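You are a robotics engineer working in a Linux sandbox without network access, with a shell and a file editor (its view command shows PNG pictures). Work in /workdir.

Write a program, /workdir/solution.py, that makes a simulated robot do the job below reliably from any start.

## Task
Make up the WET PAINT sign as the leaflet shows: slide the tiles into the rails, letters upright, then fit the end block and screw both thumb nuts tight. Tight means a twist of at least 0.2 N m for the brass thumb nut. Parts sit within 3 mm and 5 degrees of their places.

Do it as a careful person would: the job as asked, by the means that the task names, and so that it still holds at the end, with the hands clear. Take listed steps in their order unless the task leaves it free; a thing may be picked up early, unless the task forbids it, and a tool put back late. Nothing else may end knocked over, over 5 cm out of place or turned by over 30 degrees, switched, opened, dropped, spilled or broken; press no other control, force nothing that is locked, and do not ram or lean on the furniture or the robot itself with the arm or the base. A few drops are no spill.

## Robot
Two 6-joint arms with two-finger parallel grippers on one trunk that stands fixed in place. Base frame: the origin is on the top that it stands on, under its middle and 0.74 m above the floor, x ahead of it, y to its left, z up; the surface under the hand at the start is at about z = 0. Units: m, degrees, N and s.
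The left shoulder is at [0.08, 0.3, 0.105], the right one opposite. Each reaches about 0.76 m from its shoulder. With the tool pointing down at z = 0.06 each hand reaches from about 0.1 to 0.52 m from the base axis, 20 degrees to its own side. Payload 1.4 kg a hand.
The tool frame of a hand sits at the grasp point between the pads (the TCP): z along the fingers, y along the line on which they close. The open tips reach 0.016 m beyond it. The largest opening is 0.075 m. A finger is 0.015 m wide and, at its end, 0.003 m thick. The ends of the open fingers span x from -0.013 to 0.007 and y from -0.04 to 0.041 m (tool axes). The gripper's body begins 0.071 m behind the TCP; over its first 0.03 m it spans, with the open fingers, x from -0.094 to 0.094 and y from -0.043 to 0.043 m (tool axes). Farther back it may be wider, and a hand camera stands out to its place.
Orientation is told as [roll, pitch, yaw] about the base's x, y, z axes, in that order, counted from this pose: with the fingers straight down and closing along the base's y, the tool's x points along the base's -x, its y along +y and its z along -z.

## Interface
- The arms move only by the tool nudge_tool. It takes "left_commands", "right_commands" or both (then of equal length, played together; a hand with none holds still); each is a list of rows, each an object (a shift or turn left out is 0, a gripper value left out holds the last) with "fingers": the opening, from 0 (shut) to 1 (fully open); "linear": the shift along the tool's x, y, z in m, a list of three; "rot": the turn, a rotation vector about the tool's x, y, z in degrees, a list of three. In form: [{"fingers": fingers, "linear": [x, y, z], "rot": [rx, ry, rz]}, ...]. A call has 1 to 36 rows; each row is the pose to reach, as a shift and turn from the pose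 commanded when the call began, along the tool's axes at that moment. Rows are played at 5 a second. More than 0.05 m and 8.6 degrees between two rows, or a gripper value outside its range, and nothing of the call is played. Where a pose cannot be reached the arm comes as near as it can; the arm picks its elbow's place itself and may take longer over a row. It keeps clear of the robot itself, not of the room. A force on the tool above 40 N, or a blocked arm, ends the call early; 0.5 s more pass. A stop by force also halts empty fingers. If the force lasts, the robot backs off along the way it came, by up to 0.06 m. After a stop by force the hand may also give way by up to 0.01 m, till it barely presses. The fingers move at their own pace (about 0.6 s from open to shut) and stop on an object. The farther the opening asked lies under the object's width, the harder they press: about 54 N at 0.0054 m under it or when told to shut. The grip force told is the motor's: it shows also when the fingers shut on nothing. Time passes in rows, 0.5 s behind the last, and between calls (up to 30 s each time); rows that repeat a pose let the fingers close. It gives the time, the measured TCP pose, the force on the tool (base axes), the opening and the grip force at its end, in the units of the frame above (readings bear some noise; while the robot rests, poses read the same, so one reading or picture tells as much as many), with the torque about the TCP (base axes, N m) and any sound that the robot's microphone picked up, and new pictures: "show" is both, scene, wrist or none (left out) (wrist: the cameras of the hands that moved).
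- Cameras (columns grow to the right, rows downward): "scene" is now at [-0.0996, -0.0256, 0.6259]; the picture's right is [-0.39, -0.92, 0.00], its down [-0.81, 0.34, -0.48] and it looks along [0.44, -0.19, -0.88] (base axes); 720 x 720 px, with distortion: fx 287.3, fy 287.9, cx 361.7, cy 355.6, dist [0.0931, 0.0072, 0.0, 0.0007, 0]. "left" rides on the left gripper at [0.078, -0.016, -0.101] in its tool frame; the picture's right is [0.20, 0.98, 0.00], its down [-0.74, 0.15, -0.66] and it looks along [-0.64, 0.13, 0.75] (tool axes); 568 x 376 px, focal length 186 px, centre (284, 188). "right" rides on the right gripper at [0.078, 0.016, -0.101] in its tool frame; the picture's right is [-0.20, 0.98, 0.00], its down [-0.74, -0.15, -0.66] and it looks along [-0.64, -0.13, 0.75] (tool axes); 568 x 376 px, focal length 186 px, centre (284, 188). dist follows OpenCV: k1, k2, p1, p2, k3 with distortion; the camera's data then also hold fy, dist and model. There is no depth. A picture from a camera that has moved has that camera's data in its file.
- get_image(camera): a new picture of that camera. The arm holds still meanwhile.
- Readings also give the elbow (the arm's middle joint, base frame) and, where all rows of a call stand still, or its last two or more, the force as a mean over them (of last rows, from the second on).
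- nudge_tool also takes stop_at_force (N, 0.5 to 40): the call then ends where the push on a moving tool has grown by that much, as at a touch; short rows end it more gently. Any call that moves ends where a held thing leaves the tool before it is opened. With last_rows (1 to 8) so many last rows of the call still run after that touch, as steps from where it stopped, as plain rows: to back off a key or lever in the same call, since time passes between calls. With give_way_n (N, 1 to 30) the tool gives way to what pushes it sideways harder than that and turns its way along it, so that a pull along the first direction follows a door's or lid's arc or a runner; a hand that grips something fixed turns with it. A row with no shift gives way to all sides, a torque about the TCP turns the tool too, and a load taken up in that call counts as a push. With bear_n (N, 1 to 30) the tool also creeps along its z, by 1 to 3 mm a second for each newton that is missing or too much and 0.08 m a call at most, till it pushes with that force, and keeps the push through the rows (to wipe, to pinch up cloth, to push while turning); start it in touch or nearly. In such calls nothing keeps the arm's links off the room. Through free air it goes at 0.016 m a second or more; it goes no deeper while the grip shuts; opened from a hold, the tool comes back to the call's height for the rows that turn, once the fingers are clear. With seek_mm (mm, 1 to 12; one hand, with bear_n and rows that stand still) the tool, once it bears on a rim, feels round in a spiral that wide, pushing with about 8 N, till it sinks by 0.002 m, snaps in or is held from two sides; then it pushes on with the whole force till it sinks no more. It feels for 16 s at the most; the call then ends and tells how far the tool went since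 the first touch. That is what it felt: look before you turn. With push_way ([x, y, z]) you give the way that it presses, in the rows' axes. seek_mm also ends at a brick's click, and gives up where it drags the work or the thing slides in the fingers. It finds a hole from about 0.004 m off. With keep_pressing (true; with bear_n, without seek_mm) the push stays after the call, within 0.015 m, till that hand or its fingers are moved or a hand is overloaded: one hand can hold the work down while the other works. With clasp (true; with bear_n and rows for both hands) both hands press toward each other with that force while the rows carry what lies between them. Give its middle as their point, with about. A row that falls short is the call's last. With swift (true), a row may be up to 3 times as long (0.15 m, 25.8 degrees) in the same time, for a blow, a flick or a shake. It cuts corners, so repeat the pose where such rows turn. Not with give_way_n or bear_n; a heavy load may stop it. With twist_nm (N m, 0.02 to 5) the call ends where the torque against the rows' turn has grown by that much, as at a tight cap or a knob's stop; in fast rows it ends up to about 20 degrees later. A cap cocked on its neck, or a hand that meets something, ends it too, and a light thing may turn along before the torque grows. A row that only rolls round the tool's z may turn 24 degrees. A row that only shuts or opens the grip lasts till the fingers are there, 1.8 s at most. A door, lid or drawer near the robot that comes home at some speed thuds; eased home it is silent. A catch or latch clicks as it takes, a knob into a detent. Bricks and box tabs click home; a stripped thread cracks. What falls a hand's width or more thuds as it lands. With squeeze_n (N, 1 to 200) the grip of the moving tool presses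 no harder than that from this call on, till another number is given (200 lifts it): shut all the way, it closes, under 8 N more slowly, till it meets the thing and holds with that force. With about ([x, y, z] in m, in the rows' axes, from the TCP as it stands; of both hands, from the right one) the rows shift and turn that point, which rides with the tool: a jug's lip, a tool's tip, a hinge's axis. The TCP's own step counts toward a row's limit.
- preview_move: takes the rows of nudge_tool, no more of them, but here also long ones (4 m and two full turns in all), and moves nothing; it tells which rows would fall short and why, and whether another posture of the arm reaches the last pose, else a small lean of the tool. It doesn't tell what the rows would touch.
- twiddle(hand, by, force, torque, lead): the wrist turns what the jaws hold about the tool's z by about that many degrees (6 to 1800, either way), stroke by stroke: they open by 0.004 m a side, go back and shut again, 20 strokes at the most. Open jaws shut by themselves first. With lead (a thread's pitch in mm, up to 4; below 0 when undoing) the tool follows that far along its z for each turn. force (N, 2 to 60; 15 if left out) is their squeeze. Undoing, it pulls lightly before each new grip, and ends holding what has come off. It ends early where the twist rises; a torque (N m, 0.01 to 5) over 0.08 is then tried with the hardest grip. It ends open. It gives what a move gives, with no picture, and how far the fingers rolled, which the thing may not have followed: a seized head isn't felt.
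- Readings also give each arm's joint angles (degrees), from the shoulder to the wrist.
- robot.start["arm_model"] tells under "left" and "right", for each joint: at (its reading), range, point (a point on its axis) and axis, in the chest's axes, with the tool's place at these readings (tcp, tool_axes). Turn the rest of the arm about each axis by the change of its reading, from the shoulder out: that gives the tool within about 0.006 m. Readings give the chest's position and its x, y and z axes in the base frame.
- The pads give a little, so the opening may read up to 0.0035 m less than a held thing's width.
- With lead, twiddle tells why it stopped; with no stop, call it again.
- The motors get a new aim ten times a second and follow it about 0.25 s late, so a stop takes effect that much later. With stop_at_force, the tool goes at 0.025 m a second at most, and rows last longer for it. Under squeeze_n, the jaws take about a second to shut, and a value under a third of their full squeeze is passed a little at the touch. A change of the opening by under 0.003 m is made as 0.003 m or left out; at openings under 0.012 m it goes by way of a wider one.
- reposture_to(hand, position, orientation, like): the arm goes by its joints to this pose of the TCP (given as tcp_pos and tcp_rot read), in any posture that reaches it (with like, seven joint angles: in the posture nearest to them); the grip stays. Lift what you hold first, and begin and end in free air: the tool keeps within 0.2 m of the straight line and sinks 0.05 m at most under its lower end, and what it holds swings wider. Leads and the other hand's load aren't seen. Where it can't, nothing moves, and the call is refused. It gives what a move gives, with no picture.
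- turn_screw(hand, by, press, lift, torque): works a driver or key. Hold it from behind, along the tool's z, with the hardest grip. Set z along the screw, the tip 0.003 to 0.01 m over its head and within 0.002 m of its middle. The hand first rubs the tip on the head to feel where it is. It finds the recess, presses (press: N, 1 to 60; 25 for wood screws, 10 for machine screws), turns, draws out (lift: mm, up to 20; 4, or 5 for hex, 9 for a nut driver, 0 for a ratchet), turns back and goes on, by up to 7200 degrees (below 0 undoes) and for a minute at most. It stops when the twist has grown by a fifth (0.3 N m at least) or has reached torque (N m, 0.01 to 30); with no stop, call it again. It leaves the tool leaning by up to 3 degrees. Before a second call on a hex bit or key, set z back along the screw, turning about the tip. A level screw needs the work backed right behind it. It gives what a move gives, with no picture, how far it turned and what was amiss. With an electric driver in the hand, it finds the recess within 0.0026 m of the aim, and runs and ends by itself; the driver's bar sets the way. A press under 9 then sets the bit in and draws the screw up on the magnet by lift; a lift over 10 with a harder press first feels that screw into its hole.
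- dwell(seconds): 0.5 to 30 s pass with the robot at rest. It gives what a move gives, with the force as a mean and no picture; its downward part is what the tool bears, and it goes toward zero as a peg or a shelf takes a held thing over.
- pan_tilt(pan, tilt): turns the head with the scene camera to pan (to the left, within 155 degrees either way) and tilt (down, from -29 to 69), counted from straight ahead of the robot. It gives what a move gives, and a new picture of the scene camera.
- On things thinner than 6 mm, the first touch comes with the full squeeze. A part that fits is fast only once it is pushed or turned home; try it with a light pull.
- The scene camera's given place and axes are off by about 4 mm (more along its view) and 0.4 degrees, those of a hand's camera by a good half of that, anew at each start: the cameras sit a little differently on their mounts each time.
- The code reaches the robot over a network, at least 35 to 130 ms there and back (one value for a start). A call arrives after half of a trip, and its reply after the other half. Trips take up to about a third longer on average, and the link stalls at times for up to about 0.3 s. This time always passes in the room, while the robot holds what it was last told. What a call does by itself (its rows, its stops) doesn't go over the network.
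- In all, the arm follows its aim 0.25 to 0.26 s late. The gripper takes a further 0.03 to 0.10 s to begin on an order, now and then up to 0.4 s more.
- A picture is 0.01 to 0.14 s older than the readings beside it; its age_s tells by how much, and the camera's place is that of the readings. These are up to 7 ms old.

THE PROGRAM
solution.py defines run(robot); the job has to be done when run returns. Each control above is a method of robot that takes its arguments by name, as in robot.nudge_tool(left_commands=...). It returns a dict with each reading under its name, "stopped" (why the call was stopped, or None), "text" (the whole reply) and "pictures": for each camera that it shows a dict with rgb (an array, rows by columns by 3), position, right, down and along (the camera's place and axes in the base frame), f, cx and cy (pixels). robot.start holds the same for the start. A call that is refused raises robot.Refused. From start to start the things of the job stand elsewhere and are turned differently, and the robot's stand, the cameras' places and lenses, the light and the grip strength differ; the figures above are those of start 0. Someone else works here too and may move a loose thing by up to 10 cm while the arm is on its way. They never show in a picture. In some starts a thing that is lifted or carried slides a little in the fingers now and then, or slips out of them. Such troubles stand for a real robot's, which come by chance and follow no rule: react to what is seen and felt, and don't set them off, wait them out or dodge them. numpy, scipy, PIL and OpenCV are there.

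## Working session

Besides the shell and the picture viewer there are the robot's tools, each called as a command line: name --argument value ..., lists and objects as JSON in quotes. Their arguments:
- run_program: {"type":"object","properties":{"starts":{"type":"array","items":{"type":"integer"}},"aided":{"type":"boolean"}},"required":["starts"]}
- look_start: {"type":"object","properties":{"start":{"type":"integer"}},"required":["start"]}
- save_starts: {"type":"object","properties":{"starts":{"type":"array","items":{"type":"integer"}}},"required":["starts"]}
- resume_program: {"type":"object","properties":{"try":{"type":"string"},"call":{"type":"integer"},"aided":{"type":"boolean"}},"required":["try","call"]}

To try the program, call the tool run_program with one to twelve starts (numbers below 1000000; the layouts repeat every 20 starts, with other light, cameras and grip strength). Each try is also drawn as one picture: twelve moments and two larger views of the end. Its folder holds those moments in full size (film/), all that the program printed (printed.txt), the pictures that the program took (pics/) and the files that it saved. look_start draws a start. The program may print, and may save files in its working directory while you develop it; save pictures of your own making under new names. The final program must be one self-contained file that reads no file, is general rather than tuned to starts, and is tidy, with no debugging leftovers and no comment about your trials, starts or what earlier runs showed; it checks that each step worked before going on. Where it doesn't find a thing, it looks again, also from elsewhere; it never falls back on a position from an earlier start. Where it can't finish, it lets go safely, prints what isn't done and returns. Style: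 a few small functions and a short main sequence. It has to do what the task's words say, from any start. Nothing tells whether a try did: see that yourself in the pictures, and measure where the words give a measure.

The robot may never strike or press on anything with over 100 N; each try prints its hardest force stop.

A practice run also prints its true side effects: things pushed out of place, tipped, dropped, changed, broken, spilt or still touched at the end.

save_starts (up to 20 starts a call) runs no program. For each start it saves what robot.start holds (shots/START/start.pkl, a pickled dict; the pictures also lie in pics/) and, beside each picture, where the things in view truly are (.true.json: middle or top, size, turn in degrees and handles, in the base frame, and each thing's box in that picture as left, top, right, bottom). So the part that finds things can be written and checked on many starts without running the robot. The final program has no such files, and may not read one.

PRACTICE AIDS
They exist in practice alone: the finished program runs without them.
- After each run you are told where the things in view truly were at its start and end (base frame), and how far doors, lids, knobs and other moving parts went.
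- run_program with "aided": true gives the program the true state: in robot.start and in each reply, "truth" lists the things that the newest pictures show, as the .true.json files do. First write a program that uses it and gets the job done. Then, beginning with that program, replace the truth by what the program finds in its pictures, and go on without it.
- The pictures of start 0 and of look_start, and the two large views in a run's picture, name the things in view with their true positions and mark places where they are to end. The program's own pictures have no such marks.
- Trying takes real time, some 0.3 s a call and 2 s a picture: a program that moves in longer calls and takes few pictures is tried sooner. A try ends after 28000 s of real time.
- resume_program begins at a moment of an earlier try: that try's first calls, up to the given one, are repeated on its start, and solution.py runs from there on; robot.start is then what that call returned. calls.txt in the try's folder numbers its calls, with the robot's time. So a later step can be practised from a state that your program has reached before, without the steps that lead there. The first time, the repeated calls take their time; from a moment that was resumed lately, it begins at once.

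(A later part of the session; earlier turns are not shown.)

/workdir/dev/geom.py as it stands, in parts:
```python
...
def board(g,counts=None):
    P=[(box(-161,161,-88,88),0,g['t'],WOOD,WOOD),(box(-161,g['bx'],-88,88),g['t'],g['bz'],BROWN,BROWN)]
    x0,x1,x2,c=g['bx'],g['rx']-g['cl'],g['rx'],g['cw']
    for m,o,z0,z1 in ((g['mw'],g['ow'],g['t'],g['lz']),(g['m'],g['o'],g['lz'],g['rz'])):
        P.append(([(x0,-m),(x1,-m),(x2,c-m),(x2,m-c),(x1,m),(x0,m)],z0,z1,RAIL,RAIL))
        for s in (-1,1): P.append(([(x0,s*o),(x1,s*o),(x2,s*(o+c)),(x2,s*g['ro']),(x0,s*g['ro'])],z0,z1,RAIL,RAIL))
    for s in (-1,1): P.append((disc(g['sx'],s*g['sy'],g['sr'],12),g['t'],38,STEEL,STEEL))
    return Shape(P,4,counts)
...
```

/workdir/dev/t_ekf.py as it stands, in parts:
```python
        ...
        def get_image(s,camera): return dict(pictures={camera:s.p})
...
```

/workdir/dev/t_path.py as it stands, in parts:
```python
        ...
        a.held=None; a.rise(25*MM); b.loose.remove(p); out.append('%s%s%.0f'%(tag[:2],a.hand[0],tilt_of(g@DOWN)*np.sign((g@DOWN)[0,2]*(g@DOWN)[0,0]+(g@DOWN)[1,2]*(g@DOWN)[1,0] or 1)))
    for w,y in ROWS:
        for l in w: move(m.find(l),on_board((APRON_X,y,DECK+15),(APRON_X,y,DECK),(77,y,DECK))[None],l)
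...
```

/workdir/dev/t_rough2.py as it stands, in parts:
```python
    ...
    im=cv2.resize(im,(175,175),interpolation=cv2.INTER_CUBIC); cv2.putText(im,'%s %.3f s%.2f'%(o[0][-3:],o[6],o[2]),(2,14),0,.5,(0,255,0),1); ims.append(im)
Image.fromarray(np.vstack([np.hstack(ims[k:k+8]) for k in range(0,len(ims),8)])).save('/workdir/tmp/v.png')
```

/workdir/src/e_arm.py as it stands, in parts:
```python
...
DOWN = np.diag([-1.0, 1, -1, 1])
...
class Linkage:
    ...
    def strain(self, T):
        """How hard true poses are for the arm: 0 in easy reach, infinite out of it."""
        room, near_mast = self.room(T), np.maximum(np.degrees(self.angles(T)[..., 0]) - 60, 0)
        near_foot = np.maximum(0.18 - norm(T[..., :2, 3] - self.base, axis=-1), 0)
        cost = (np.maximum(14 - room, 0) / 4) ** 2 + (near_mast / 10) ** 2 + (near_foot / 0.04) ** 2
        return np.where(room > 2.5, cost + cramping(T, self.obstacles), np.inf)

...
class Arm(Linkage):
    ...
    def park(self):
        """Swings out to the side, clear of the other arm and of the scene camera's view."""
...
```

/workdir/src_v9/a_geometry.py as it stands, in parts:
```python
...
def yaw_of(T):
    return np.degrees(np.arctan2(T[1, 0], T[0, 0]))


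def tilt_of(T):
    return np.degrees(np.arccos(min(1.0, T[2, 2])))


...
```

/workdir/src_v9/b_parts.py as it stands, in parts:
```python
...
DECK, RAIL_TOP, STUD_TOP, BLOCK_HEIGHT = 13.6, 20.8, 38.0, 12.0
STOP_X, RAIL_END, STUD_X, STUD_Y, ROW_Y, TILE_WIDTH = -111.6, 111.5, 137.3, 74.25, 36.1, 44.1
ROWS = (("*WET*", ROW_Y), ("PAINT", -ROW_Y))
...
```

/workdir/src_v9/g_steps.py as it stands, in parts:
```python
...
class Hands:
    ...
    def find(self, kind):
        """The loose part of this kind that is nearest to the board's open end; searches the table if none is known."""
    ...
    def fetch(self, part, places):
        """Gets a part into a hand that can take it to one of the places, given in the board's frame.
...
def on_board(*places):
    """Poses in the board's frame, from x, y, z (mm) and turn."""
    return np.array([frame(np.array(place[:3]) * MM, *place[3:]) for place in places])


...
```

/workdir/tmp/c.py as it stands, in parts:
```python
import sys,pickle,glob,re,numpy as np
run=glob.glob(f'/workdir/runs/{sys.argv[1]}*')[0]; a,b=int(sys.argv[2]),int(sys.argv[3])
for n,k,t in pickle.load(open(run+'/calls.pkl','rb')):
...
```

```bash
cd /workdir && python3 - <<'EOF'
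s=open('dev/t_path.py').read()
head=s[:s.index("    for w,y in ROWS:")]
tail='''    b.loose=[p for p in b.loose if p.kind in ('nut','block')]
    blk=m.find('block'); p0=blk.pose.copy(); res=[]
    _pm=plan_move
    for turns in ((0,180),(0,)):
        blk.pose=p0.copy(); steps=[]
        def pm(arms,things,part,places,sb):
            a,g,o,goal=_pm(arms,things,part,places,sb); T=goal if np.ndim(goal) else places[goal][0]
            steps.append('%s lean%.0f s%.1f/%.1f %s'%(a.hand[0],tilt_of(g@DOWN),a.strain(part.pose@g),a.strain(T@g),'place%d'%goal if np.ndim(goal)==0 else 'relay(%.0f,%.0f,%.0f)'%(*goal[:2,3]*1000,yaw_of(goal)))); return a,g,o,goal
        plan_move=pm
        try: a,g,pl=m.fetch(blk,np.array([on_board(*[(STUD_X,0,z,t) for z in (STUD_TOP,STUD_TOP+5,DECK)]) for t in turns])); a.held=None
        except Trouble as e: steps.append(str(e))
        plan_move=_pm; res.append('; '.join(steps))
        for a in m.arms: a.park()
    print(n,'%.0f'%yaw_of(b.board.pose),' | '.join(res) if res[0]!=res[1] else 'same '+res[0],flush=True)
'''
open('dev/t_blk.py','w').write(head+tail)
EOF
(python3 dev/t_blk.py src 0 1 2 3 4 5 6 7 8 9 > tmp/a.txt 2>&1 &) ; python3 dev/t_blk.py src 10 11 12 13 14 15 16 17 18 19 > tmp/b.txt 2>&1; sleep 20; cat tmp/a.txt tmp/b.txt
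```

```text
0 41 same r lean8 s0.0/0.0 place0
1 116 r lean8 s0.0/0.0 place1 | r lean8 s0.0/1.5 relay(180,60,0); l lean0 s0.5/0.0 place0
2 -104 same r lean0 s0.0/0.0 place0
3 -148 r lean0 s0.0/2.0 place1 | r lean0 s0.0/0.0 relay(220,-140,-60); l lean0 s0.2/0.5 place0
4 87 r lean8 s0.0/0.6 place1 | r lean0 s0.0/0.0 relay(240,-60,0); l lean8 s0.2/0.0 place0
5 -93 same r lean16 s0.0/0.0 place0
6 -81 same r lean8 s0.0/0.0 place0
7 -162 r lean0 s0.0/4.1 place1 | no hand reaches the place
8 174 r lean0 s0.0/2.0 place1 | no hand reaches the place
9 -4 same r lean0 s0.0/0.0 relay(260,-60,60); l lean0 s0.0/0.0 place0
10 -21 same r lean8 s0.0/0.0 place0
11 -105 same r lean0 s0.0/0.0 place0
12 -115 same r lean0 s0.4/0.0 place0
13 -88 same r lean0 s0.0/0.0 place0
14 -91 same r lean8 s0.0/0.0 place0
15 -94 same r lean0 s0.0/0.0 place0
16 6 same r lean0 s0.0/0.0 relay(340,-60,-60); l lean0 s0.0/0.0 place0
17 178 r lean0 s0.0/1.8 place1 | r lean0 s0.0/2.2 relay(220,100,90); r lean0 s0.1/1.8 place0
18 -177 r lean0 s0.0/0.6 place1 | no hand reaches the place
19 -26 same r lean0 s0.0/0.0 place0
```

run_program --starts '[710,711,712,713,714,715,716,717,718,719]'

```text
start 710: the program ran to its end; ended at 1711 s after 929 calls; force stops 0; side effects: none; picture: runs/063_start710/film.png
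truly, at the start (base frame, m): railed sign board middle [0.261, 0.027, 0.019], turned -21.0 degrees; diamond tile middle [0.424, 0.315, 0.011], turned -87.0 degrees; letter w tile middle [0.429, -0.275, 0.011], turned -90.0 degrees; letter e tile middle [0.333, 0.4, 0.011], turned -87.0 degrees; letter t tile middle [0.252, 0.305, 0.011], turned -87.0 degrees; diamond tile middle [0.343, -0.35, 0.011], turned -90.0 degrees; letter p tile middle [0.247, 0.395, 0.011], turned -87.0 degrees; letter a tile middle [0.429, -0.35, 0.011], turned -90.0 degrees; letter i tile middle [0.419, 0.405, 0.011], turned -87.0 degrees; letter n tile middle [0.338, 0.31, 0.011], turned -87.0 degrees; letter t tile middle [0.343, -0.275, 0.011], turned -90.0 degrees; end block middle [0.372, -0.427, 0.01], turned -90.0 degrees; brass thumb nut middle [0.152, -0.161, 0.007], turned -83.0 degrees; brass thumb nut middle [0.189, -0.243, 0.007], turned 166.0 degrees; tile tray middle [0.335, 0.355, 0.007], turned -87.0 degrees; end block tray middle [0.343, -0.353, 0.007], turned -90.0 degrees
truly, at the end (base frame, m): railed sign board middle [0.262, 0.029, 0.019], turned -20.0 degrees; diamond tile middle [0.356, 0.032, 0.021], turned -20.0 degrees; letter w tile middle [0.232, 0.078, 0.021], turned -20.0 degrees; letter e tile middle [0.274, 0.063, 0.021], turned -20.0 degrees; letter t tile middle [0.332, -0.035, 0.021], turned -20.0 degrees; diamond tile middle [0.191, 0.093, 0.021], turned -20.0 degrees; letter p tile middle [0.167, 0.026, 0.021], turned -20.0 degrees; letter a tile middle [0.208, 0.011, 0.021], turned -20.0 degrees; letter i tile middle [0.249, -0.005, 0.021], turned -20.0 degrees; letter n tile middle [0.29, -0.02, 0.021], turned -20.0 degrees; letter t tile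 middle [0.315, 0.047, 0.021], turned -20.0 degrees; end block middle [0.39, -0.019, 0.02], turned -20.0 degrees; brass thumb nut middle [0.416, 0.051, 0.033], turned -71.0 degrees; brass thumb nut middle [0.365, -0.088, 0.033], turned -67.0 degrees; orange t-shirt middle [0.297, -0.64, 0.035], its own corners (two of the hem, then the upper outer ends) [[0.216, -0.635, 0.002], [0.292, -0.617, 0.001], [0.313, -0.738, 0.001], [0.236, -0.567, 0.003]], the middle of its top edge [0.389, -0.693, 0.002], 17% lying open; end block tray middle [0.343, -0.353, 0.007], turned -90.0 degrees
tile 3 of PAINT: the I is not where it was
the end block: the block sticks on the studs
The sign is made up.

start 711: the program ran to its end; ended at 1524 s after 859 calls; force stops 0; side effects: none; picture: runs/063_start711/film.png
truly, at the start (base frame, m): railed sign board middle [0.304, -0.133, 0.019], turned -105.0 degrees; diamond tile middle [0.443, 0.147, 0.011], turned -94.0 degrees; letter w tile middle [0.414, -0.374, 0.011], turned -84.0 degrees; letter e tile middle [0.363, 0.243, 0.011], turned -94.0 degrees; letter t tile middle [0.272, 0.159, 0.011], turned -94.0 degrees; diamond tile middle [0.337, -0.459, 0.011], turned -84.0 degrees; letter p tile middle [0.278, 0.249, 0.011], turned -94.0 degrees; letter a tile middle [0.422, -0.449, 0.011], turned -84.0 degrees; letter i tile middle [0.449, 0.237, 0.011], turned -94.0 degrees; letter n tile middle [0.358, 0.153, 0.011], turned -94.0 degrees; letter t tile middle [0.329, -0.384, 0.011], turned -84.0 degrees; end block middle [0.376, -0.532, 0.01], turned -84.0 degrees; brass thumb nut middle [0.234, -0.379, 0.011], turned 81.0 degrees; tile tray middle [0.361, 0.198, 0.007], turned -94.0 degrees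; end block tray middle [0.337, -0.462, 0.007], turned -84.0 degrees; wet paint sign leaflet middle [0.631, -0.107, 0.133], turned -90.0 degrees
truly, at the end (base frame, m): railed sign board middle [0.306, -0.135, 0.019], turned -104.0 degrees; diamond tile middle [0.32, -0.228, 0.021], turned -104.0 degrees; letter w tile middle [0.353, -0.1, 0.021], turned -104.0 degrees; letter e tile middle [0.342, -0.143, 0.021], turned -104.0 degrees; letter t tile middle [0.25, -0.21, 0.021], turned -104.0 degrees; diamond tile middle [0.363, -0.057, 0.021], turned -104.0 degrees; letter p tile middle [0.293, -0.04, 0.021], turned -104.0 degrees; letter a tile middle [0.283, -0.082, 0.021], turned -104.0 degrees; letter i tile middle [0.272, -0.125, 0.021], turned -104.0 degrees; letter n tile middle [0.261, -0.168, 0.021], turned -104.0 degrees; letter t tile middle [0.331, -0.185, 0.021], turned -104.0 degrees; end block middle [0.274, -0.267, 0.02], turned -104.0 degrees; brass thumb nut middle [0.345, -0.285, 0.033], turned 123.0 degrees; brass thumb nut middle [0.201, -0.249, 0.033], turned 2.0 degrees; orange t-shirt middle [0.297, -0.74, 0.035], its own corners (two of the hem, then the upper outer ends) [[0.216, -0.735, 0.002], [0.292, -0.717, 0.001], [0.313, -0.838, 0.001], [0.236, -0.667, 0.003]], the middle of its top edge [0.389, -0.793, 0.002], 17% lying open; end block tray middle [0.337, -0.462, 0.007], turned -84.0 degrees
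tile 4 of *WET*: the T is not where it was
The sign is made up.

start 712: the program ran to its end; ended at 1435 s after 843 calls; force stops 0; side effects: none; picture: runs/063_start712/film.png
truly, at the start (base frame, m): railed sign board middle [0.357, -0.235, 0.019], turned -114.0 degrees; diamond tile middle [0.447, 0.086, 0.011], turned -96.0 degrees; letter w tile middle [0.442, -0.481, 0.011], turned -91.0 degrees; letter e tile middle [0.371, 0.185, 0.011], turned -96.0 degrees; letter t tile middle [0.276, 0.105, 0.011], turned -96.0 degrees; diamond tile middle [0.355, -0.555, 0.011], turned -91.0 degrees; letter p tile middle [0.286, 0.195, 0.011], turned -96.0 degrees; letter a tile middle [0.441, -0.556, 0.011], turned -91.0 degrees; letter i tile middle [0.457, 0.175, 0.011], turned -96.0 degrees; letter n tile middle [0.361, 0.096, 0.011], turned -96.0 degrees; letter t tile middle [0.356, -0.48, 0.011], turned -91.0 degrees; end block middle [0.384, -0.632, 0.01], turned -91.0 degrees; brass thumb nut middle [0.289, -0.488, 0.011], turned 160.0 degrees; brass thumb nut middle [0.107, -0.448, 0.007], turned 60.0 degrees; end block tray middle [0.355, -0.558, 0.007], turned -91.0 degrees; tile tray middle [0.366, 0.14, 0.007], turned -96.0 degrees
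truly, at the end (base frame, m): railed sign board middle [0.39, -0.424, 0.019], turned -99.0 degrees; diamond tile middle [0.411, -0.516, 0.021], turned -99.0 degrees; letter w tile middle [0.432, -0.385, 0.021], turned -99.0 degrees; letter e tile middle [0.425, -0.429, 0.021], turned -99.0 degrees; letter t tile middle [0.34, -0.503, 0.021], turned -99.0 degrees; diamond tile middle [0.439, -0.342, 0.021], turned -99.0 degrees; letter p tile middle [0.369, -0.33, 0.021], turned -99.0 degrees; letter a tile middle [0.361, -0.373, 0.021], turned -99.0 degrees; letter i tile middle [0.355, -0.417, 0.021], turned -99.0 degrees; letter n tile middle [0.347, -0.46, 0.021], turned -99.0 degrees; letter t tile middle [0.418, -0.472, 0.021], turned -99.0 degrees; end block middle [0.377, -0.578, 0.034], turned -86.0 degrees; brass thumb nut middle [0.322, -0.616, 0.011], turned 152.0 degrees; end block tray middle [0.377, -0.701, 0.007], turned -99.0 degrees; orange t-shirt middle [0.295, -0.858, 0.036], its own corners (two of the hem, then the upper outer ends) [[0.212, -0.844, 0.002], [0.291, -0.83, 0.003], [0.315, -0.945, 0.001], [0.234, -0.803, 0.01]], the middle of its top edge [0.393, -0.897, 0.002], 16% lying open
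the end block: the block sticks on the studs
the end block: the block sticks on the studs
the end block: the board is not to be seen
the end block: the block does not go onto the studs
the end block: no block part is to be found
the end block: the board is not to be seen
the end block: no block part is to be found
Not done: the end block and what follows it.

start 713: the program ran to its end; ended at 1532 s after 836 calls; force stops 0; side effects: none; picture: runs/063_start713/film.png
truly, at the start (base frame, m): railed sign board middle [0.352, -0.094, 0.019], turned -88.0 degrees; diamond tile middle [0.452, 0.188, 0.011], turned -92.0 degrees; letter w tile middle [0.449, -0.359, 0.011], turned -98.0 degrees; letter e tile middle [0.369, 0.281, 0.011], turned -92.0 degrees; letter t tile middle [0.28, 0.194, 0.011], turned -92.0 degrees; diamond tile middle [0.353, -0.421, 0.011], turned -98.0 degrees; letter p tile middle [0.283, 0.284, 0.011], turned -92.0 degrees; letter a tile middle [0.439, -0.433, 0.011], turned -98.0 degrees; letter i tile middle [0.455, 0.278, 0.011], turned -92.0 degrees; letter n tile middle [0.366, 0.191, 0.011], turned -92.0 degrees; letter t tile middle [0.364, -0.347, 0.011], turned -98.0 degrees; end block middle [0.372, -0.502, 0.01], turned -98.0 degrees; brass thumb nut middle [0.191, -0.237, 0.007], turned 44.0 degrees; brass thumb nut middle [0.264, -0.411, 0.011], turned 82.0 degrees; tile tray middle [0.368, 0.236, 0.007], turned -92.0 degrees; end block tray middle [0.353, -0.424, 0.007], turned -98.0 degrees
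truly, at the end (base frame, m): railed sign board middle [0.353, -0.094, 0.019], turned -87.0 degrees; diamond tile middle [0.393, -0.179, 0.021], turned -87.0 degrees; letter w tile middle [0.387, -0.048, 0.021], turned -87.0 degrees; letter e tile middle [0.389, -0.092, 0.021], turned -87.0 degrees; letter t tile middle [0.321, -0.183, 0.021], turned -87.0 degrees; diamond tile middle [0.385, -0.004, 0.021], turned -87.0 degrees; letter p tile middle [0.314, -0.007, 0.021], turned -87.0 degrees; letter a tile middle [0.316, -0.051, 0.021], turned -87.0 degrees; letter i tile middle [0.318, -0.095, 0.021], turned -87.0 degrees; letter n tile middle [0.319, -0.139, 0.021], turned -87.0 degrees; letter t tile middle [0.391, -0.135, 0.021], turned -87.0 degrees; end block middle [0.36, -0.231, 0.02], turned -87.0 degrees; brass thumb nut middle [0.433, -0.227, 0.033], turned 104.0 degrees; brass thumb nut middle [0.286, -0.234, 0.033], turned 140.0 degrees; orange t-shirt middle [0.297, -0.74, 0.035], its own corners (two of the hem, then the upper outer ends) [[0.216, -0.735, 0.002], [0.292, -0.717, 0.001], [0.313, -0.838, 0.001], [0.236, -0.667, 0.003]], the middle of its top edge [0.389, -0.793, 0.002], 17% lying open; end block tray middle [0.353, -0.424, 0.007], turned -98.0 degrees
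The sign is made up.

start 714: the program ran to its end; ended at 1418 s after 791 calls; force stops 0; side effects: none; picture: runs/063_start714/film.png
truly, at the start (base frame, m): railed sign board middle [0.351, -0.187, 0.019], turned -91.0 degrees; diamond tile middle [0.41, 0.138, 0.011], turned -82.0 degrees; letter w tile middle [0.466, -0.439, 0.011], turned -84.0 degrees; letter e tile middle [0.313, 0.216, 0.011], turned -82.0 degrees; letter t tile middle [0.239, 0.116, 0.011], turned -82.0 degrees; diamond tile middle [0.389, -0.523, 0.011], turned -84.0 degrees; letter p tile middle [0.227, 0.205, 0.011], turned -82.0 degrees; letter a tile middle [0.474, -0.513, 0.011], turned -84.0 degrees; letter i tile middle [0.398, 0.228, 0.011], turned -82.0 degrees; letter n tile middle [0.324, 0.127, 0.011], turned -82.0 degrees; letter t tile middle [0.381, -0.448, 0.011], turned -84.0 degrees; end block middle [0.427, -0.596, 0.01], turned -84.0 degrees; brass thumb nut middle [0.165, -0.391, 0.007], turned 167.0 degrees; brass thumb nut middle [0.226, -0.319, 0.007], turned -19.0 degrees; tile tray middle [0.318, 0.172, 0.007], turned -82.0 degrees; end block tray middle [0.389, -0.526, 0.007], turned -84.0 degrees
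truly, at the end (base frame, m): railed sign board middle [0.35, -0.188, 0.019], turned -91.0 degrees; diamond tile middle [0.384, -0.276, 0.021], turned -91.0 degrees; letter w tile middle [0.387, -0.144, 0.021], turned -91.0 degrees; letter e tile middle [0.386, -0.188, 0.021], turned -91.0 degrees; letter t tile middle [0.313, -0.275, 0.021], turned -92.0 degrees; diamond tile middle [0.388, -0.1, 0.021], turned -91.0 degrees; letter p tile middle [0.316, -0.099, 0.021], turned -92.0 degrees; letter a tile middle [0.315, -0.143, 0.021], turned -92.0 degrees; letter i tile middle [0.314, -0.187, 0.021], turned -92.0 degrees; letter n tile middle [0.313, -0.231, 0.021], turned -92.0 degrees; letter t tile middle [0.385, -0.232, 0.021], turned -91.0 degrees; end block middle [0.346, -0.325, 0.02], turned -91.0 degrees; brass thumb nut middle [0.273, -0.323, 0.033], turned -137.0 degrees; brass thumb nut middle [0.421, -0.326, 0.033], turned 45.0 degrees; orange t-shirt middle [0.297, -0.79, 0.035], its own corners (two of the hem, then the upper outer ends) [[0.216, -0.785, 0.002], [0.292, -0.767, 0.001], [0.313, -0.888, 0.001], [0.236, -0.717, 0.003]], the middle of its top edge [0.389, -0.843, 0.002], 17% lying open; end block tray middle [0.389, -0.526, 0.007], turned -84.0 degrees
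The sign is made up.

start 715: the program ran to its end; ended at 1592 s after 882 calls; force stops 0; side effects: none; picture: runs/063_start715/film.png
truly, at the start (base frame, m): railed sign board middle [0.361, -0.089, 0.019], turned -93.0 degrees; diamond tile middle [0.398, 0.186, 0.011], turned -101.0 degrees; letter w tile middle [0.472, -0.393, 0.011], turned -85.0 degrees; letter e tile middle [0.331, 0.291, 0.011], turned -101.0 degrees; letter t tile middle [0.229, 0.22, 0.011], turned -101.0 degrees; diamond tile middle [0.393, -0.475, 0.011], turned -85.0 degrees; letter p tile middle [0.247, 0.308, 0.011], turned -101.0 degrees; letter a tile middle [0.479, -0.468, 0.011], turned -85.0 degrees; letter i tile middle [0.416, 0.274, 0.011], turned -101.0 degrees; letter n tile middle [0.313, 0.203, 0.011], turned -101.0 degrees; letter t tile middle [0.386, -0.4, 0.011], turned -85.0 degrees; end block middle [0.429, -0.549, 0.01], turned -85.0 degrees; brass thumb nut middle [0.159, -0.239, 0.007], turned 120.0 degrees; tile tray middle [0.322, 0.247, 0.007], turned -101.0 degrees; end block tray middle [0.393, -0.478, 0.007], turned -85.0 degrees; orange t-shirt middle [0.297, -0.74, 0.035], its own corners (two of the hem, then the upper outer ends) [[0.216, -0.735, 0.002], [0.292, -0.717, 0.001], [0.313, -0.838, 0.001], [0.236, -0.667, 0.003]], the middle of its top edge [0.389, -0.793, 0.002], 17% lying open
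truly, at the end (base frame, m): railed sign board middle [0.361, -0.089, 0.019], turned -93.0 degrees; diamond tile middle [0.391, -0.179, 0.021], turned -94.0 degrees; letter w tile middle [0.4, -0.047, 0.021], turned -94.0 degrees; letter e tile middle [0.397, -0.091, 0.021], turned -94.0 degrees; letter t tile middle [0.32, -0.174, 0.021], turned -94.0 degrees; diamond tile middle [0.402, -0.003, 0.021], turned -94.0 degrees; letter p tile middle [0.33, 0.002, 0.021], turned -94.0 degrees; letter a tile middle [0.328, -0.042, 0.021], turned -94.0 degrees; letter i tile middle [0.325, -0.086, 0.021], turned -94.0 degrees; letter n tile middle [0.323, -0.13, 0.021], turned -94.0 degrees; letter t tile middle [0.394, -0.135, 0.021], turned -94.0 degrees; end block middle [0.353, -0.226, 0.02], turned -93.0 degrees; brass thumb nut middle [0.427, -0.23, 0.033], turned 172.0 degrees; brass thumb nut middle [0.279, -0.221, 0.033], turned 134.0 degrees; orange t-shirt middle [0.297, -0.74, 0.035], its own corners (two of the hem, then the upper outer ends) [[0.216, -0.735, 0.002], [0.292, -0.717, 0.001], [0.313, -0.838, 0.001], [0.236, -0.667, 0.003]], the middle of its top edge [0.389, -0.793, 0.002], 17% lying open; end block tray middle [0.393, -0.478, 0.007], turned -85.0 degrees
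tile 4 of *WET*: the T is not where it was
The sign is made up.

start 716: the program ran to its end; ended at 1935 s after 1111 calls; force stops 0; side effects: none; picture: runs/063_start716/film.png
truly, at the start (base frame, m): railed sign board middle [0.254, 0.107, 0.019], turned 6.0 degrees; diamond tile middle [0.395, 0.39, 0.011], turned -98.0 degrees; letter w tile middle [0.408, -0.219, 0.011], turned -91.0 degrees; letter e tile middle [0.322, 0.491, 0.011], turned -98.0 degrees; diamond tile middle [0.321, -0.293, 0.011], turned -91.0 degrees; letter p tile middle [0.236, 0.502, 0.011], turned -98.0 degrees; letter a tile middle [0.407, -0.294, 0.011], turned -91.0 degrees; letter i tile middle [0.407, 0.479, 0.011], turned -98.0 degrees; letter n tile middle [0.31, 0.402, 0.011], turned -98.0 degrees; letter t tile middle [0.322, -0.218, 0.011], turned -91.0 degrees; end block middle [0.35, -0.37, 0.01], turned -91.0 degrees; brass thumb nut middle [0.256, -0.228, 0.011], turned 74.0 degrees; brass thumb nut middle [0.096, -0.106, 0.007], turned -44.0 degrees; end block tray middle [0.321, -0.296, 0.007], turned -91.0 degrees; tile tray middle [0.316, 0.446, 0.007], turned -98.0 degrees; orange t-shirt middle [0.297, -0.54, 0.035], its own corners (two of the hem, then the upper outer ends) [[0.216, -0.535, 0.002], [0.292, -0.517, 0.001], [0.313, -0.638, 0.001], [0.236, -0.467, 0.003]], the middle of its top edge [0.389, -0.593, 0.002], 17% lying open
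truly, at the end (base frame, m): railed sign board middle [0.256, 0.107, 0.019], turned 6.0 degrees; diamond tile middle [0.164, 0.133, 0.021], turned 6.0 degrees; letter w tile middle [0.208, 0.138, 0.021], turned 6.0 degrees; letter e tile middle [0.252, 0.143, 0.021], turned 6.0 degrees; letter t tile middle [0.296, 0.147, 0.021], turned 6.0 degrees; diamond tile middle [0.34, 0.151, 0.021], turned 6.0 degrees; letter p tile middle [0.171, 0.062, 0.021], turned 6.0 degrees; letter a tile middle [0.215, 0.067, 0.021], turned 6.0 degrees; letter i tile middle [0.259, 0.071, 0.021], turned 6.0 degrees; letter n tile middle [0.303, 0.075, 0.021], turned 6.0 degrees; letter t tile middle [0.347, 0.079, 0.021], turned 6.0 degrees; end block middle [0.393, 0.12, 0.02], turned 5.0 degrees; brass thumb nut middle [0.399, 0.046, 0.033], turned 52.0 degrees; brass thumb nut middle [0.385, 0.194, 0.033], turned -129.0 degrees; orange t-shirt middle [0.297, -0.54, 0.035], its own corners (two of the hem, then the upper outer ends) [[0.216, -0.535, 0.002], [0.292, -0.517, 0.001], [0.313, -0.638, 0.001], [0.236, -0.467, 0.003]], the middle of its top edge [0.389, -0.593, 0.002], 17% lying open; tile tray middle [0.316, 0.446, 0.007], turned -98.0 degrees
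The sign is made up.

start 717: the program ran to its end; ended at 1524 s after 796 calls; force stops 0; side effects: none; picture: runs/063_start717/film.png
truly, at the start (base frame, m): railed sign board middle [0.274, -0.051, 0.019], turned 178.0 degrees; diamond tile middle [0.42, 0.307, 0.011], turned -85.0 degrees; letter w tile middle [0.45, -0.296, 0.011], turned -86.0 degrees; letter e tile middle [0.326, 0.389, 0.011], turned -85.0 degrees; letter t tile middle [0.249, 0.291, 0.011], turned -85.0 degrees; diamond tile middle [0.369, -0.377, 0.011], turned -86.0 degrees; letter p tile middle [0.24, 0.381, 0.011], turned -85.0 degrees; letter a tile middle [0.455, -0.371, 0.011], turned -86.0 degrees; letter i tile middle [0.412, 0.397, 0.011], turned -85.0 degrees; letter n tile middle [0.335, 0.299, 0.011], turned -85.0 degrees; letter t tile middle [0.364, -0.302, 0.011], turned -86.0 degrees; end block middle [0.404, -0.452, 0.01], turned -86.0 degrees; brass thumb nut middle [0.147, -0.241, 0.007], turned -101.0 degrees; brass thumb nut middle [0.217, -0.225, 0.007], turned 91.0 degrees; tile tray middle [0.33, 0.344, 0.007], turned -85.0 degrees; end block tray middle [0.369, -0.38, 0.007], turned -86.0 degrees
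truly, at the end (base frame, m): railed sign board middle [0.274, -0.05, 0.019], turned 178.0 degrees; diamond tile middle [0.186, -0.083, 0.021], turned 178.0 degrees; letter w tile middle [0.318, -0.088, 0.021], turned 178.0 degrees; letter e tile middle [0.274, -0.086, 0.021], turned 178.0 degrees; letter t tile middle [0.188, -0.011, 0.021], turned 178.0 degrees; diamond tile middle [0.362, -0.089, 0.021], turned 178.0 degrees; letter p tile middle [0.364, -0.017, 0.021], turned 178.0 degrees; letter a tile middle [0.32, -0.016, 0.021], turned 178.0 degrees; letter i tile middle [0.276, -0.014, 0.021], turned 178.0 degrees; letter n tile middle [0.232, -0.012, 0.021], turned 178.0 degrees; letter t tile middle [0.23, -0.084, 0.021], turned 178.0 degrees; end block middle [0.137, -0.045, 0.02], turned -2.0 degrees; brass thumb nut middle [0.135, -0.119, 0.033], turned -102.0 degrees; brass thumb nut middle [0.14, 0.029, 0.033], turned 60.0 degrees; orange t-shirt middle [0.297, -0.64, 0.035], its own corners (two of the hem, then the upper outer ends) [[0.216, -0.635, 0.002], [0.292, -0.617, 0.001], [0.313, -0.738, 0.001], [0.236, -0.567, 0.003]], the middle of its top edge [0.389, -0.693, 0.002], 17% lying open; tile tray middle [0.33, 0.344, 0.007], turned -85.0 degrees
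The sign is made up.

start 718: the program ran to its end; ended at 1558 s after 811 calls; force stops 0; side effects: none; picture: runs/063_start718/film.png
truly, at the start (base frame, m): railed sign board middle [0.304, -0.09, 0.019], turned -177.0 degrees; diamond tile middle [0.431, 0.143, 0.011], turned -101.0 degrees; letter w tile middle [0.396, -0.355, 0.011], turned -86.0 degrees; letter e tile middle [0.363, 0.248, 0.011], turned -101.0 degrees; letter t tile middle [0.262, 0.175, 0.011], turned -101.0 degrees; diamond tile middle [0.316, -0.436, 0.011], turned -86.0 degrees; letter p tile middle [0.279, 0.264, 0.011], turned -101.0 degrees; letter a tile middle [0.402, -0.429, 0.011], turned -86.0 degrees; letter i tile middle [0.448, 0.231, 0.011], turned -101.0 degrees; letter n tile middle [0.346, 0.159, 0.011], turned -101.0 degrees; letter t tile middle [0.31, -0.361, 0.011], turned -86.0 degrees; end block middle [0.352, -0.51, 0.01], turned -86.0 degrees; brass thumb nut middle [0.198, -0.237, 0.007], turned -118.0 degrees; tile tray middle [0.355, 0.203, 0.007], turned -101.0 degrees; end block tray middle [0.316, -0.439, 0.007], turned -86.0 degrees; wet paint sign leaflet middle [0.629, -0.146, 0.133], turned -91.0 degrees
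truly, at the end (base frame, m): railed sign board middle [0.302, -0.088, 0.019], turned -178.0 degrees; diamond tile middle [0.393, -0.12, 0.021], turned -178.0 degrees; letter w tile middle [0.349, -0.122, 0.021], turned -178.0 degrees; letter e tile middle [0.305, -0.123, 0.021], turned -178.0 degrees; letter t tile middle [0.261, -0.125, 0.021], turned -178.0 degrees; diamond tile middle [0.217, -0.127, 0.021], turned -178.0 degrees; letter p tile middle [0.39, -0.048, 0.021], turned -178.0 degrees; letter a tile middle [0.346, -0.05, 0.021], turned -178.0 degrees; letter i tile middle [0.302, -0.052, 0.021], turned -178.0 degrees; letter n tile middle [0.258, -0.053, 0.021], turned -178.0 degrees; letter t tile middle [0.214, -0.055, 0.021], turned -178.0 degrees; end block middle [0.166, -0.091, 0.02], turned 2.0 degrees; brass thumb nut middle [0.168, -0.166, 0.033], turned -149.0 degrees; brass thumb nut middle [0.164, -0.018, 0.033], turned -18.0 degrees; orange t-shirt middle [0.297, -0.74, 0.035], its own corners (two of the hem, then the upper outer ends) [[0.216, -0.735, 0.002], [0.292, -0.717, 0.001], [0.313, -0.838, 0.001], [0.236, -0.667, 0.003]], the middle of its top edge [0.389, -0.793, 0.002], 17% lying open; end block tray middle [0.316, -0.439, 0.007], turned -86.0 degrees
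tile 3 of PAINT: the I is not where it was
The sign is made up.

start 719: the program ran to its end; ended at 1518 s after 767 calls; force stops 0; side effects: none; picture: runs/063_start719/film.png
truly, at the start (base frame, m): railed sign board middle [0.263, -0.023, 0.019], turned -27.0 degrees; diamond tile middle [0.437, 0.287, 0.011], turned -101.0 degrees; letter w tile middle [0.439, -0.3, 0.011], turned -90.0 degrees; letter e tile middle [0.371, 0.393, 0.011], turned -101.0 degrees; letter t tile middle [0.268, 0.322, 0.011], turned -101.0 degrees; diamond tile middle [0.352, -0.374, 0.011], turned -90.0 degrees; letter p tile middle [0.286, 0.41, 0.011], turned -101.0 degrees; letter a tile middle [0.438, -0.375, 0.011], turned -90.0 degrees; letter i tile middle [0.455, 0.376, 0.011], turned -101.0 degrees; letter n tile middle [0.353, 0.305, 0.011], turned -101.0 degrees; letter t tile middle [0.353, -0.299, 0.011], turned -90.0 degrees; end block middle [0.381, -0.451, 0.01], turned -90.0 degrees; brass thumb nut middle [0.247, -0.224, 0.007], turned 31.0 degrees; brass thumb nut middle [0.247, -0.317, 0.011], turned 1.0 degrees; tile tray middle [0.362, 0.349, 0.007], turned -101.0 degrees; end block tray middle [0.352, -0.377, 0.007], turned -90.0 degrees
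truly, at the end (base frame, m): railed sign board middle [0.264, -0.022, 0.019], turned -26.0 degrees; diamond tile middle [0.358, -0.029, 0.021], turned -26.0 degrees; letter w tile middle [0.24, 0.029, 0.021], turned -25.0 degrees; letter e tile middle [0.279, 0.01, 0.021], turned -25.0 degrees; letter t tile middle [0.326, -0.093, 0.021], turned -26.0 degrees; diamond tile middle [0.2, 0.049, 0.021], turned -25.0 degrees; letter p tile middle [0.168, -0.015, 0.021], turned -26.0 degrees; letter a tile middle [0.208, -0.035, 0.021], turned -26.0 degrees; letter i tile middle [0.247, -0.054, 0.021], turned -26.0 degrees; letter n tile middle [0.286, -0.074, 0.021], turned -26.0 degrees; letter t tile middle [0.319, -0.01, 0.021], turned -25.0 degrees; end block middle [0.387, -0.083, 0.02], turned -26.0 degrees; brass thumb nut middle [0.419, -0.017, 0.033], turned -84.0 degrees; brass thumb nut middle [0.353, -0.149, 0.033], turned 126.0 degrees; orange t-shirt middle [0.297, -0.64, 0.035], its own corners (two of the hem, then the upper outer ends) [[0.216, -0.635, 0.002], [0.292, -0.617, 0.001], [0.313, -0.738, 0.001], [0.236, -0.567, 0.003]], the middle of its top edge [0.389, -0.693, 0.002], 17% lying open; end block tray middle [0.352, -0.377, 0.007], turned -90.0 degrees
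The sign is made up.
```

```bash
cd /workdir && python3 dev/t_leaf.py 063; ls runs/063_start712/pics | grep png | awk '{printf "%s ", $0}' | cut -c700-2600; echo; grep -n "pan_tilt" runs/063_start712/calls.txt; ls runs/063_start712/film
```

```text
063 710*:1.00(0,0) 711*:1.00(0,0) 712:0.97(1,0) 713:1.00(0,0) 714:0.99(0,0) 715*:1.00(0,0) 716:1.00(0,0) 717:1.00(0,0) 718*:1.00(0,0) 719:1.00(0,0)
g 321_right.png 330_right.png 337_right.png 339_right.png 349_right.png 351_right.png 358_right.png 368_left.png 371_left.png 379_left.png 394_right.png 396_right.png 406_right.png 409_right.png 415_right.png 425_left.png 427_left.png 439_left.png 454_right.png 456_right.png 466_right.png 468_right.png 476_right.png 482_right.png 484_right.png 494_right.png 496_right.png 504_right.png 508_right.png 513_right.png 519_right.png 521_right.png 530_right.png 533_right.png 536_right.png 549_right.png 560_scene.png 569_right.png 577_right.png 579_right.png 590_right.png 592_right.png 595_right.png 607_right.png 616_scene.png 617_scene.png 620_right.png 622_right.png 625_right.png 629_right.png 631_right.png 639_right.png 647_right.png 649_right.png 661_right.png 663_right.png 672_right.png 686_right.png 688_right.png 701_right.png 722_right.png 724_right.png 730_right.png 745_right.png 747_right.png 758_right.png 772_right.png 774_right.png 779_right.png 800_right.png 809_scene.png 811_left.png 813_left.png 815_left.png 820_right.png 822_right.png 824_right.png 831_right.png 833_right.png 836_right.png 839_right.png 841_right.png 847_left.png 850_left.png 853_left.png 855_left.png 857_left.png 864_scene.png 865_scene.png 868_right.png 870_right.png 873_right.png 876_right.png 878_right.png 884_left.png 887_left.png 890_left.png 892_left.png 894_left.png 

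7:7 17.0 s pan_tilt
511:511 801.0 s pan_tilt
564:564 879.8 s pan_tilt
565:565 882.2 s pan_tilt
753:753 1133.4 s pan_tilt
806:806 1316.2 s pan_tilt
807:807 1318.3 s pan_tilt
00_0s.png
01_60s.png
02_102s.png
03_166s.png
04_263s.png
05_403s.png
06_556s.png
07_762s.png
08_882s.png
09_1094s.png
10_1265s.png
11_1435s.png
```

```bash
cd /workdir && cat > tmp/m.py <<'EOF'
import cv2,sys,numpy as np,glob
run=glob.glob(f'/workdir/runs/{sys.argv[1]}*')[0]; sc=float(sys.argv[2]); nc=int(sys.argv[3]); ims=[]; crop=None
for a in sys.argv[4:]:
    if ',' in a: crop=[int(v) for v in a.split(',')]; continue
    im=cv2.imread(sorted(glob.glob(f'{run}/pics/{int(a):03d}_*.png'))[0])
    if im.shape[0]==720: im=im[130:506,76:644]
    if crop: im=im[crop[1]:crop[1]+crop[3],crop[0]:crop[0]+crop[2]]
    im=cv2.resize(im,None,fx=sc,fy=sc,interpolation=cv2.INTER_AREA if sc<1 else cv2.INTER_CUBIC); cv2.putText(im,a,(5,22),0,0.7,(0,255,255),2); ims.append(im)
while len(ims)%nc: ims.append(ims[0]*0)
cv2.imwrite('/workdir/tmp/v.png',np.vstack([np.hstack(ims[k:k+nc]) for k in range(0,len(ims),nc)]))
EOF
python3 tmp/m.py 063_start712 0.9 3 508 530 536 549 560 595 607 616 622
```

```text
(no output)
```

View /workdir/tmp/v.png

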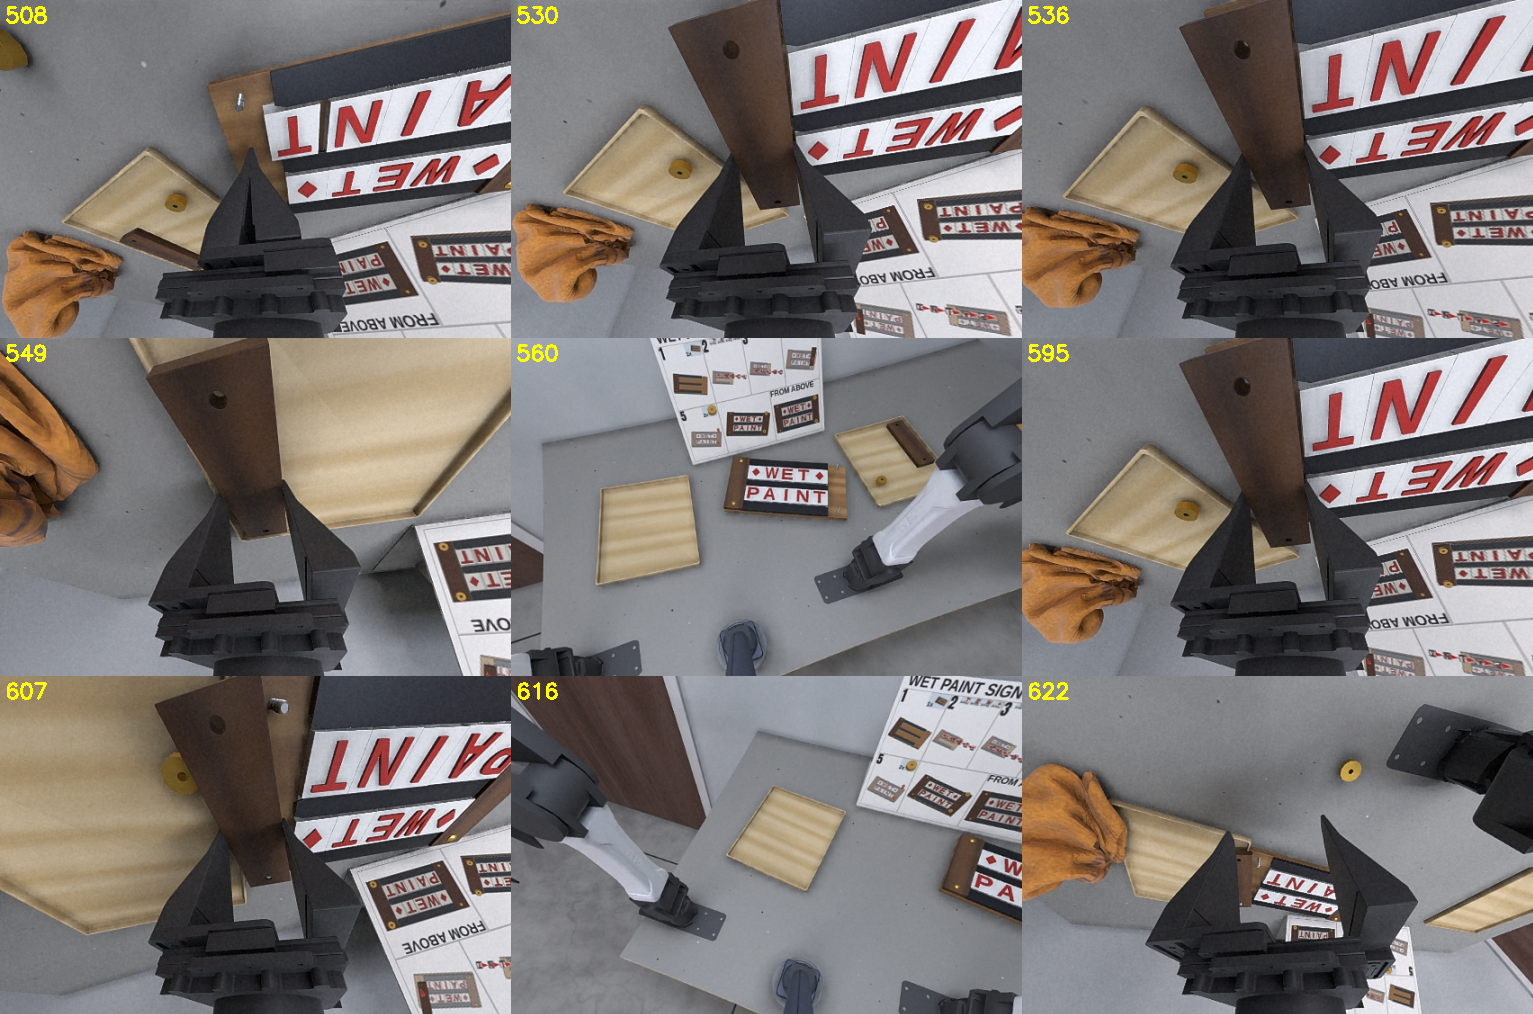

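```bash
cd /workdir && sed -n '484,503p;538,558p' runs/063_start712/calls.txt | awk '{printf "%s %s %s | ", $1,$2,substr($4,1,5)}'; echo; cat src/z_res.py; grep -n "pan_tilt" runs/063_start710/calls.txt
```

```text
484 762.5 get_i | 485 764.5 nudge | 486 765.3 nudge | 487 765.4 get_i | 488 767.4 nudge | 489 768.2 nudge | 490 769.0 nudge | 491 769.9 nudge | 492 770.8 nudge | 493 772.6 nudge | 494 773.5 nudge | 495 774.4 nudge | 496 775.2 nudge | 497 776.3 nudge | 498 777.1 repos | 499 781.5 nudge | 500 781.6 get_i | 501 783.9 nudge | 502 785.8 nudge | 503 787.0 nudge | 538 842.3 nudge | 539 843.1 repos | 540 843.3 get_i | 541 845.5 nudge | 542 845.6 get_i | 543 847.7 nudge | 544 848.5 nudge | 545 848.6 get_i | 546 850.7 nudge | 547 851.6 nudge | 548 852.5 nudge | 549 853.4 nudge | 550 855.2 nudge | 551 856.1 nudge | 552 857.0 nudge | 553 857.8 nudge | 554 858.9 nudge | 555 859.7 repos | 556 864.0 nudge | 557 864.1 get_i | 558 867.0 nudge | 

def _run(robot):
    maker = SignMaker(robot)
    def forced(step):
        def go(*a):
            if not maker.setbacks: raise Trouble('forced')
            return step(*a)
        return go
    try:
        if FULL: assume(maker,FULL,True,NUTS); maker.bench.board.pose=frame(yaw=YAW)
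        maker.persist("finding the parts", maker.calibrate)
        if MODE=='block':
            maker.persist("the end block", forced(maker.fit_block))
        else:
            maker.bench.loose=[p for p in maker.bench.loose if p.kind!='block']
            if not FULL: assume(maker,FULL,True,NUTS)
            maker.persist("a thumb nut", forced(maker.fit_nut), -STUD_Y if NUTS else STUD_Y)
        print("The sign is made up.")
    except Trouble as step:
        print(f"Not done: {step} and what follows it.")
    maker.free_hands()
    for arm in maker.arms:
        with contextlib.suppress(*maker.mishaps):
            arm.park()
7:7 17.7 s pan_tilt
283:283 483.9 s pan_tilt
523:523 865.5 s pan_tilt
```

```bash
cd /workdir && cat > solution.py <<'EOF'
def show(tag, r):
    print(tag, r["right_tcp_pos"], r["right_tcp_rot"], r["right_contact_force"], r["right_wrist_torque"], r["right_grip_width"],
          [(t["name"][:9], t["centre"], t["yaw"], t["tilt"], t["foot_top_z"]) for t in r.get("truth", []) if t["name"] in ("end block", "railed sign board")])


def run(robot):
    show("stuck", robot.get_image(camera="right"))
    show("open", robot.nudge_tool(right_commands=[{"fingers": 0.76}], show="wrist"))
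    show("up", robot.nudge_tool(right_commands=[{"linear": [0, 0, -0.012]}, {"linear": [0, 0, -0.025]}], show="wrist"))
EOF
```

```text
(no output)
```

resume_program --try "063_start712" --call 496 --aided true

```text
start 712: the program crashed; ended at 775 s after 1 calls; force stops 0; side effects: lb block is still touched; picture: runs/064_start712/film.png
truly, at the start (base frame, m): railed sign board middle [0.357, -0.235, 0.019], turned -114.0 degrees; diamond tile middle [0.447, 0.086, 0.011], turned -96.0 degrees; letter w tile middle [0.442, -0.481, 0.011], turned -91.0 degrees; letter e tile middle [0.371, 0.185, 0.011], turned -96.0 degrees; letter t tile middle [0.276, 0.105, 0.011], turned -96.0 degrees; diamond tile middle [0.355, -0.555, 0.011], turned -91.0 degrees; letter p tile middle [0.286, 0.195, 0.011], turned -96.0 degrees; letter a tile middle [0.441, -0.556, 0.011], turned -91.0 degrees; letter i tile middle [0.457, 0.175, 0.011], turned -96.0 degrees; letter n tile middle [0.361, 0.096, 0.011], turned -96.0 degrees; letter t tile middle [0.356, -0.48, 0.011], turned -91.0 degrees; end block middle [0.384, -0.632, 0.01], turned -91.0 degrees; brass thumb nut middle [0.289, -0.488, 0.011], turned 160.0 degrees; brass thumb nut middle [0.107, -0.448, 0.007], turned 60.0 degrees; end block tray middle [0.355, -0.558, 0.007], turned -91.0 degrees; tile tray middle [0.366, 0.14, 0.007], turned -96.0 degrees
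truly, at the end (base frame, m): railed sign board middle [0.357, -0.235, 0.019], turned -114.0 degrees; diamond tile middle [0.354, -0.33, 0.021], turned -115.0 degrees; letter w tile middle [0.409, -0.209, 0.021], turned -115.0 degrees; letter e tile middle [0.391, -0.249, 0.021], turned -115.0 degrees; letter t tile middle [0.289, -0.3, 0.021], turned -114.0 degrees; diamond tile middle [0.427, -0.169, 0.021], turned -114.0 degrees; letter p tile middle [0.361, -0.14, 0.021], turned -114.0 degrees; letter a tile middle [0.343, -0.18, 0.021], turned -114.0 degrees; letter i tile middle [0.325, -0.22, 0.021], turned -114.0 degrees; letter n tile middle [0.307, -0.26, 0.021], turned -114.0 degrees; letter t tile middle [0.372, -0.289, 0.021], turned -115.0 degrees; end block middle [0.301, -0.361, 0.033], turned -114.0 degrees; brass thumb nut middle [0.289, -0.488, 0.011], turned 160.0 degrees; brass thumb nut middle [0.107, -0.448, 0.007], turned 60.0 degrees; end block tray middle [0.355, -0.558, 0.007], turned -91.0 degrees; wet paint sign leaflet middle [0.628, -0.22, 0.133], turned -90.0 degrees
Traceback (most recent call last):
  File "solution.py", line 7, in run
    show("stuck", robot.get_image(camera="right"))
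    ~~~~^^^^^^^^^^^^^^^^^^^^^^^^^^^^^^^^^^^^^^^^^^
  File "solution.py", line 2, in show
    print(tag, r["right_tcp_pos"], r["right_tcp_rot"], r["right_contact_force"], r["right_wrist_torque"], r["right_grip_width"],
               ~^^^^^^^^^^^^^^^^^
KeyError: 'right_tcp_pos'
```

resume_program --try "063_start712" --call 553 --aided true

```text
start 712: the program crashed; ended at 858 s after 1 calls; force stops 0; side effects: lb block is still touched; picture: runs/065_start712/film.png
truly, at the start (base frame, m): railed sign board middle [0.357, -0.235, 0.019], turned -114.0 degrees; diamond tile middle [0.447, 0.086, 0.011], turned -96.0 degrees; letter w tile middle [0.442, -0.481, 0.011], turned -91.0 degrees; letter e tile middle [0.371, 0.185, 0.011], turned -96.0 degrees; letter t tile middle [0.276, 0.105, 0.011], turned -96.0 degrees; diamond tile middle [0.355, -0.555, 0.011], turned -91.0 degrees; letter p tile middle [0.286, 0.195, 0.011], turned -96.0 degrees; letter a tile middle [0.441, -0.556, 0.011], turned -91.0 degrees; letter i tile middle [0.457, 0.175, 0.011], turned -96.0 degrees; letter n tile middle [0.361, 0.096, 0.011], turned -96.0 degrees; letter t tile middle [0.356, -0.48, 0.011], turned -91.0 degrees; end block middle [0.384, -0.632, 0.01], turned -91.0 degrees; brass thumb nut middle [0.289, -0.488, 0.011], turned 160.0 degrees; brass thumb nut middle [0.107, -0.448, 0.007], turned 60.0 degrees; end block tray middle [0.355, -0.558, 0.007], turned -91.0 degrees; tile tray middle [0.366, 0.14, 0.007], turned -96.0 degrees
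truly, at the end (base frame, m): railed sign board middle [0.357, -0.236, 0.019], turned -115.0 degrees; diamond tile middle [0.353, -0.33, 0.021], turned -115.0 degrees; letter w tile middle [0.408, -0.21, 0.021], turned -115.0 degrees; letter e tile middle [0.39, -0.25, 0.021], turned -115.0 degrees; letter t tile middle [0.288, -0.301, 0.021], turned -115.0 degrees; diamond tile middle [0.427, -0.17, 0.021], turned -115.0 degrees; letter p tile middle [0.361, -0.14, 0.021], turned -115.0 degrees; letter a tile middle [0.343, -0.18, 0.021], turned -115.0 degrees; letter i tile middle [0.324, -0.22, 0.021], turned -115.0 degrees; letter n tile middle [0.306, -0.26, 0.021], turned -115.0 degrees; letter t tile middle [0.372, -0.29, 0.021], turned -115.0 degrees; end block middle [0.3, -0.361, 0.033], turned -114.0 degrees; brass thumb nut middle [0.289, -0.488, 0.011], turned 160.0 degrees; brass thumb nut middle [0.107, -0.448, 0.007], turned 60.0 degrees; end block tray middle [0.355, -0.558, 0.007], turned -91.0 degrees; wet paint sign leaflet middle [0.628, -0.22, 0.133], turned -90.0 degrees
Traceback (most recent call last):
  File "solution.py", line 7, in run
    show("stuck", robot.get_image(camera="right"))
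    ~~~~^^^^^^^^^^^^^^^^^^^^^^^^^^^^^^^^^^^^^^^^^^
  File "solution.py", line 2, in show
    print(tag, r["right_tcp_pos"], r["right_tcp_rot"], r["right_contact_force"], r["right_wrist_torque"], r["right_grip_width"],
               ~^^^^^^^^^^^^^^^^^
KeyError: 'right_tcp_pos'
```

```bash
cd /workdir && cat > solution.py <<'EOF'
def show(tag, r):
    print(tag, *[r.get("right_" + k) for k in ("tcp_pos", "tcp_rot", "contact_force", "wrist_torque", "grip_width")],
          [(t["name"][:9], t["centre"], t["yaw"], t["tilt"], t["foot_top_z"]) for t in r.get("truth", []) if t["name"] in ("end block", "railed sign board")])


def run(robot):
    show("start", robot.start)
    show("stuck", robot.get_image(camera="right"))
    show("open", robot.nudge_tool(right_commands=[{"fingers": 0.76}], show="wrist"))
    show("up", robot.nudge_tool(right_commands=[{"linear": [0, 0, -0.012]}, {"linear": [0, 0, -0.025]}], show="wrist"))
EOF
```

```text
(no output)
```

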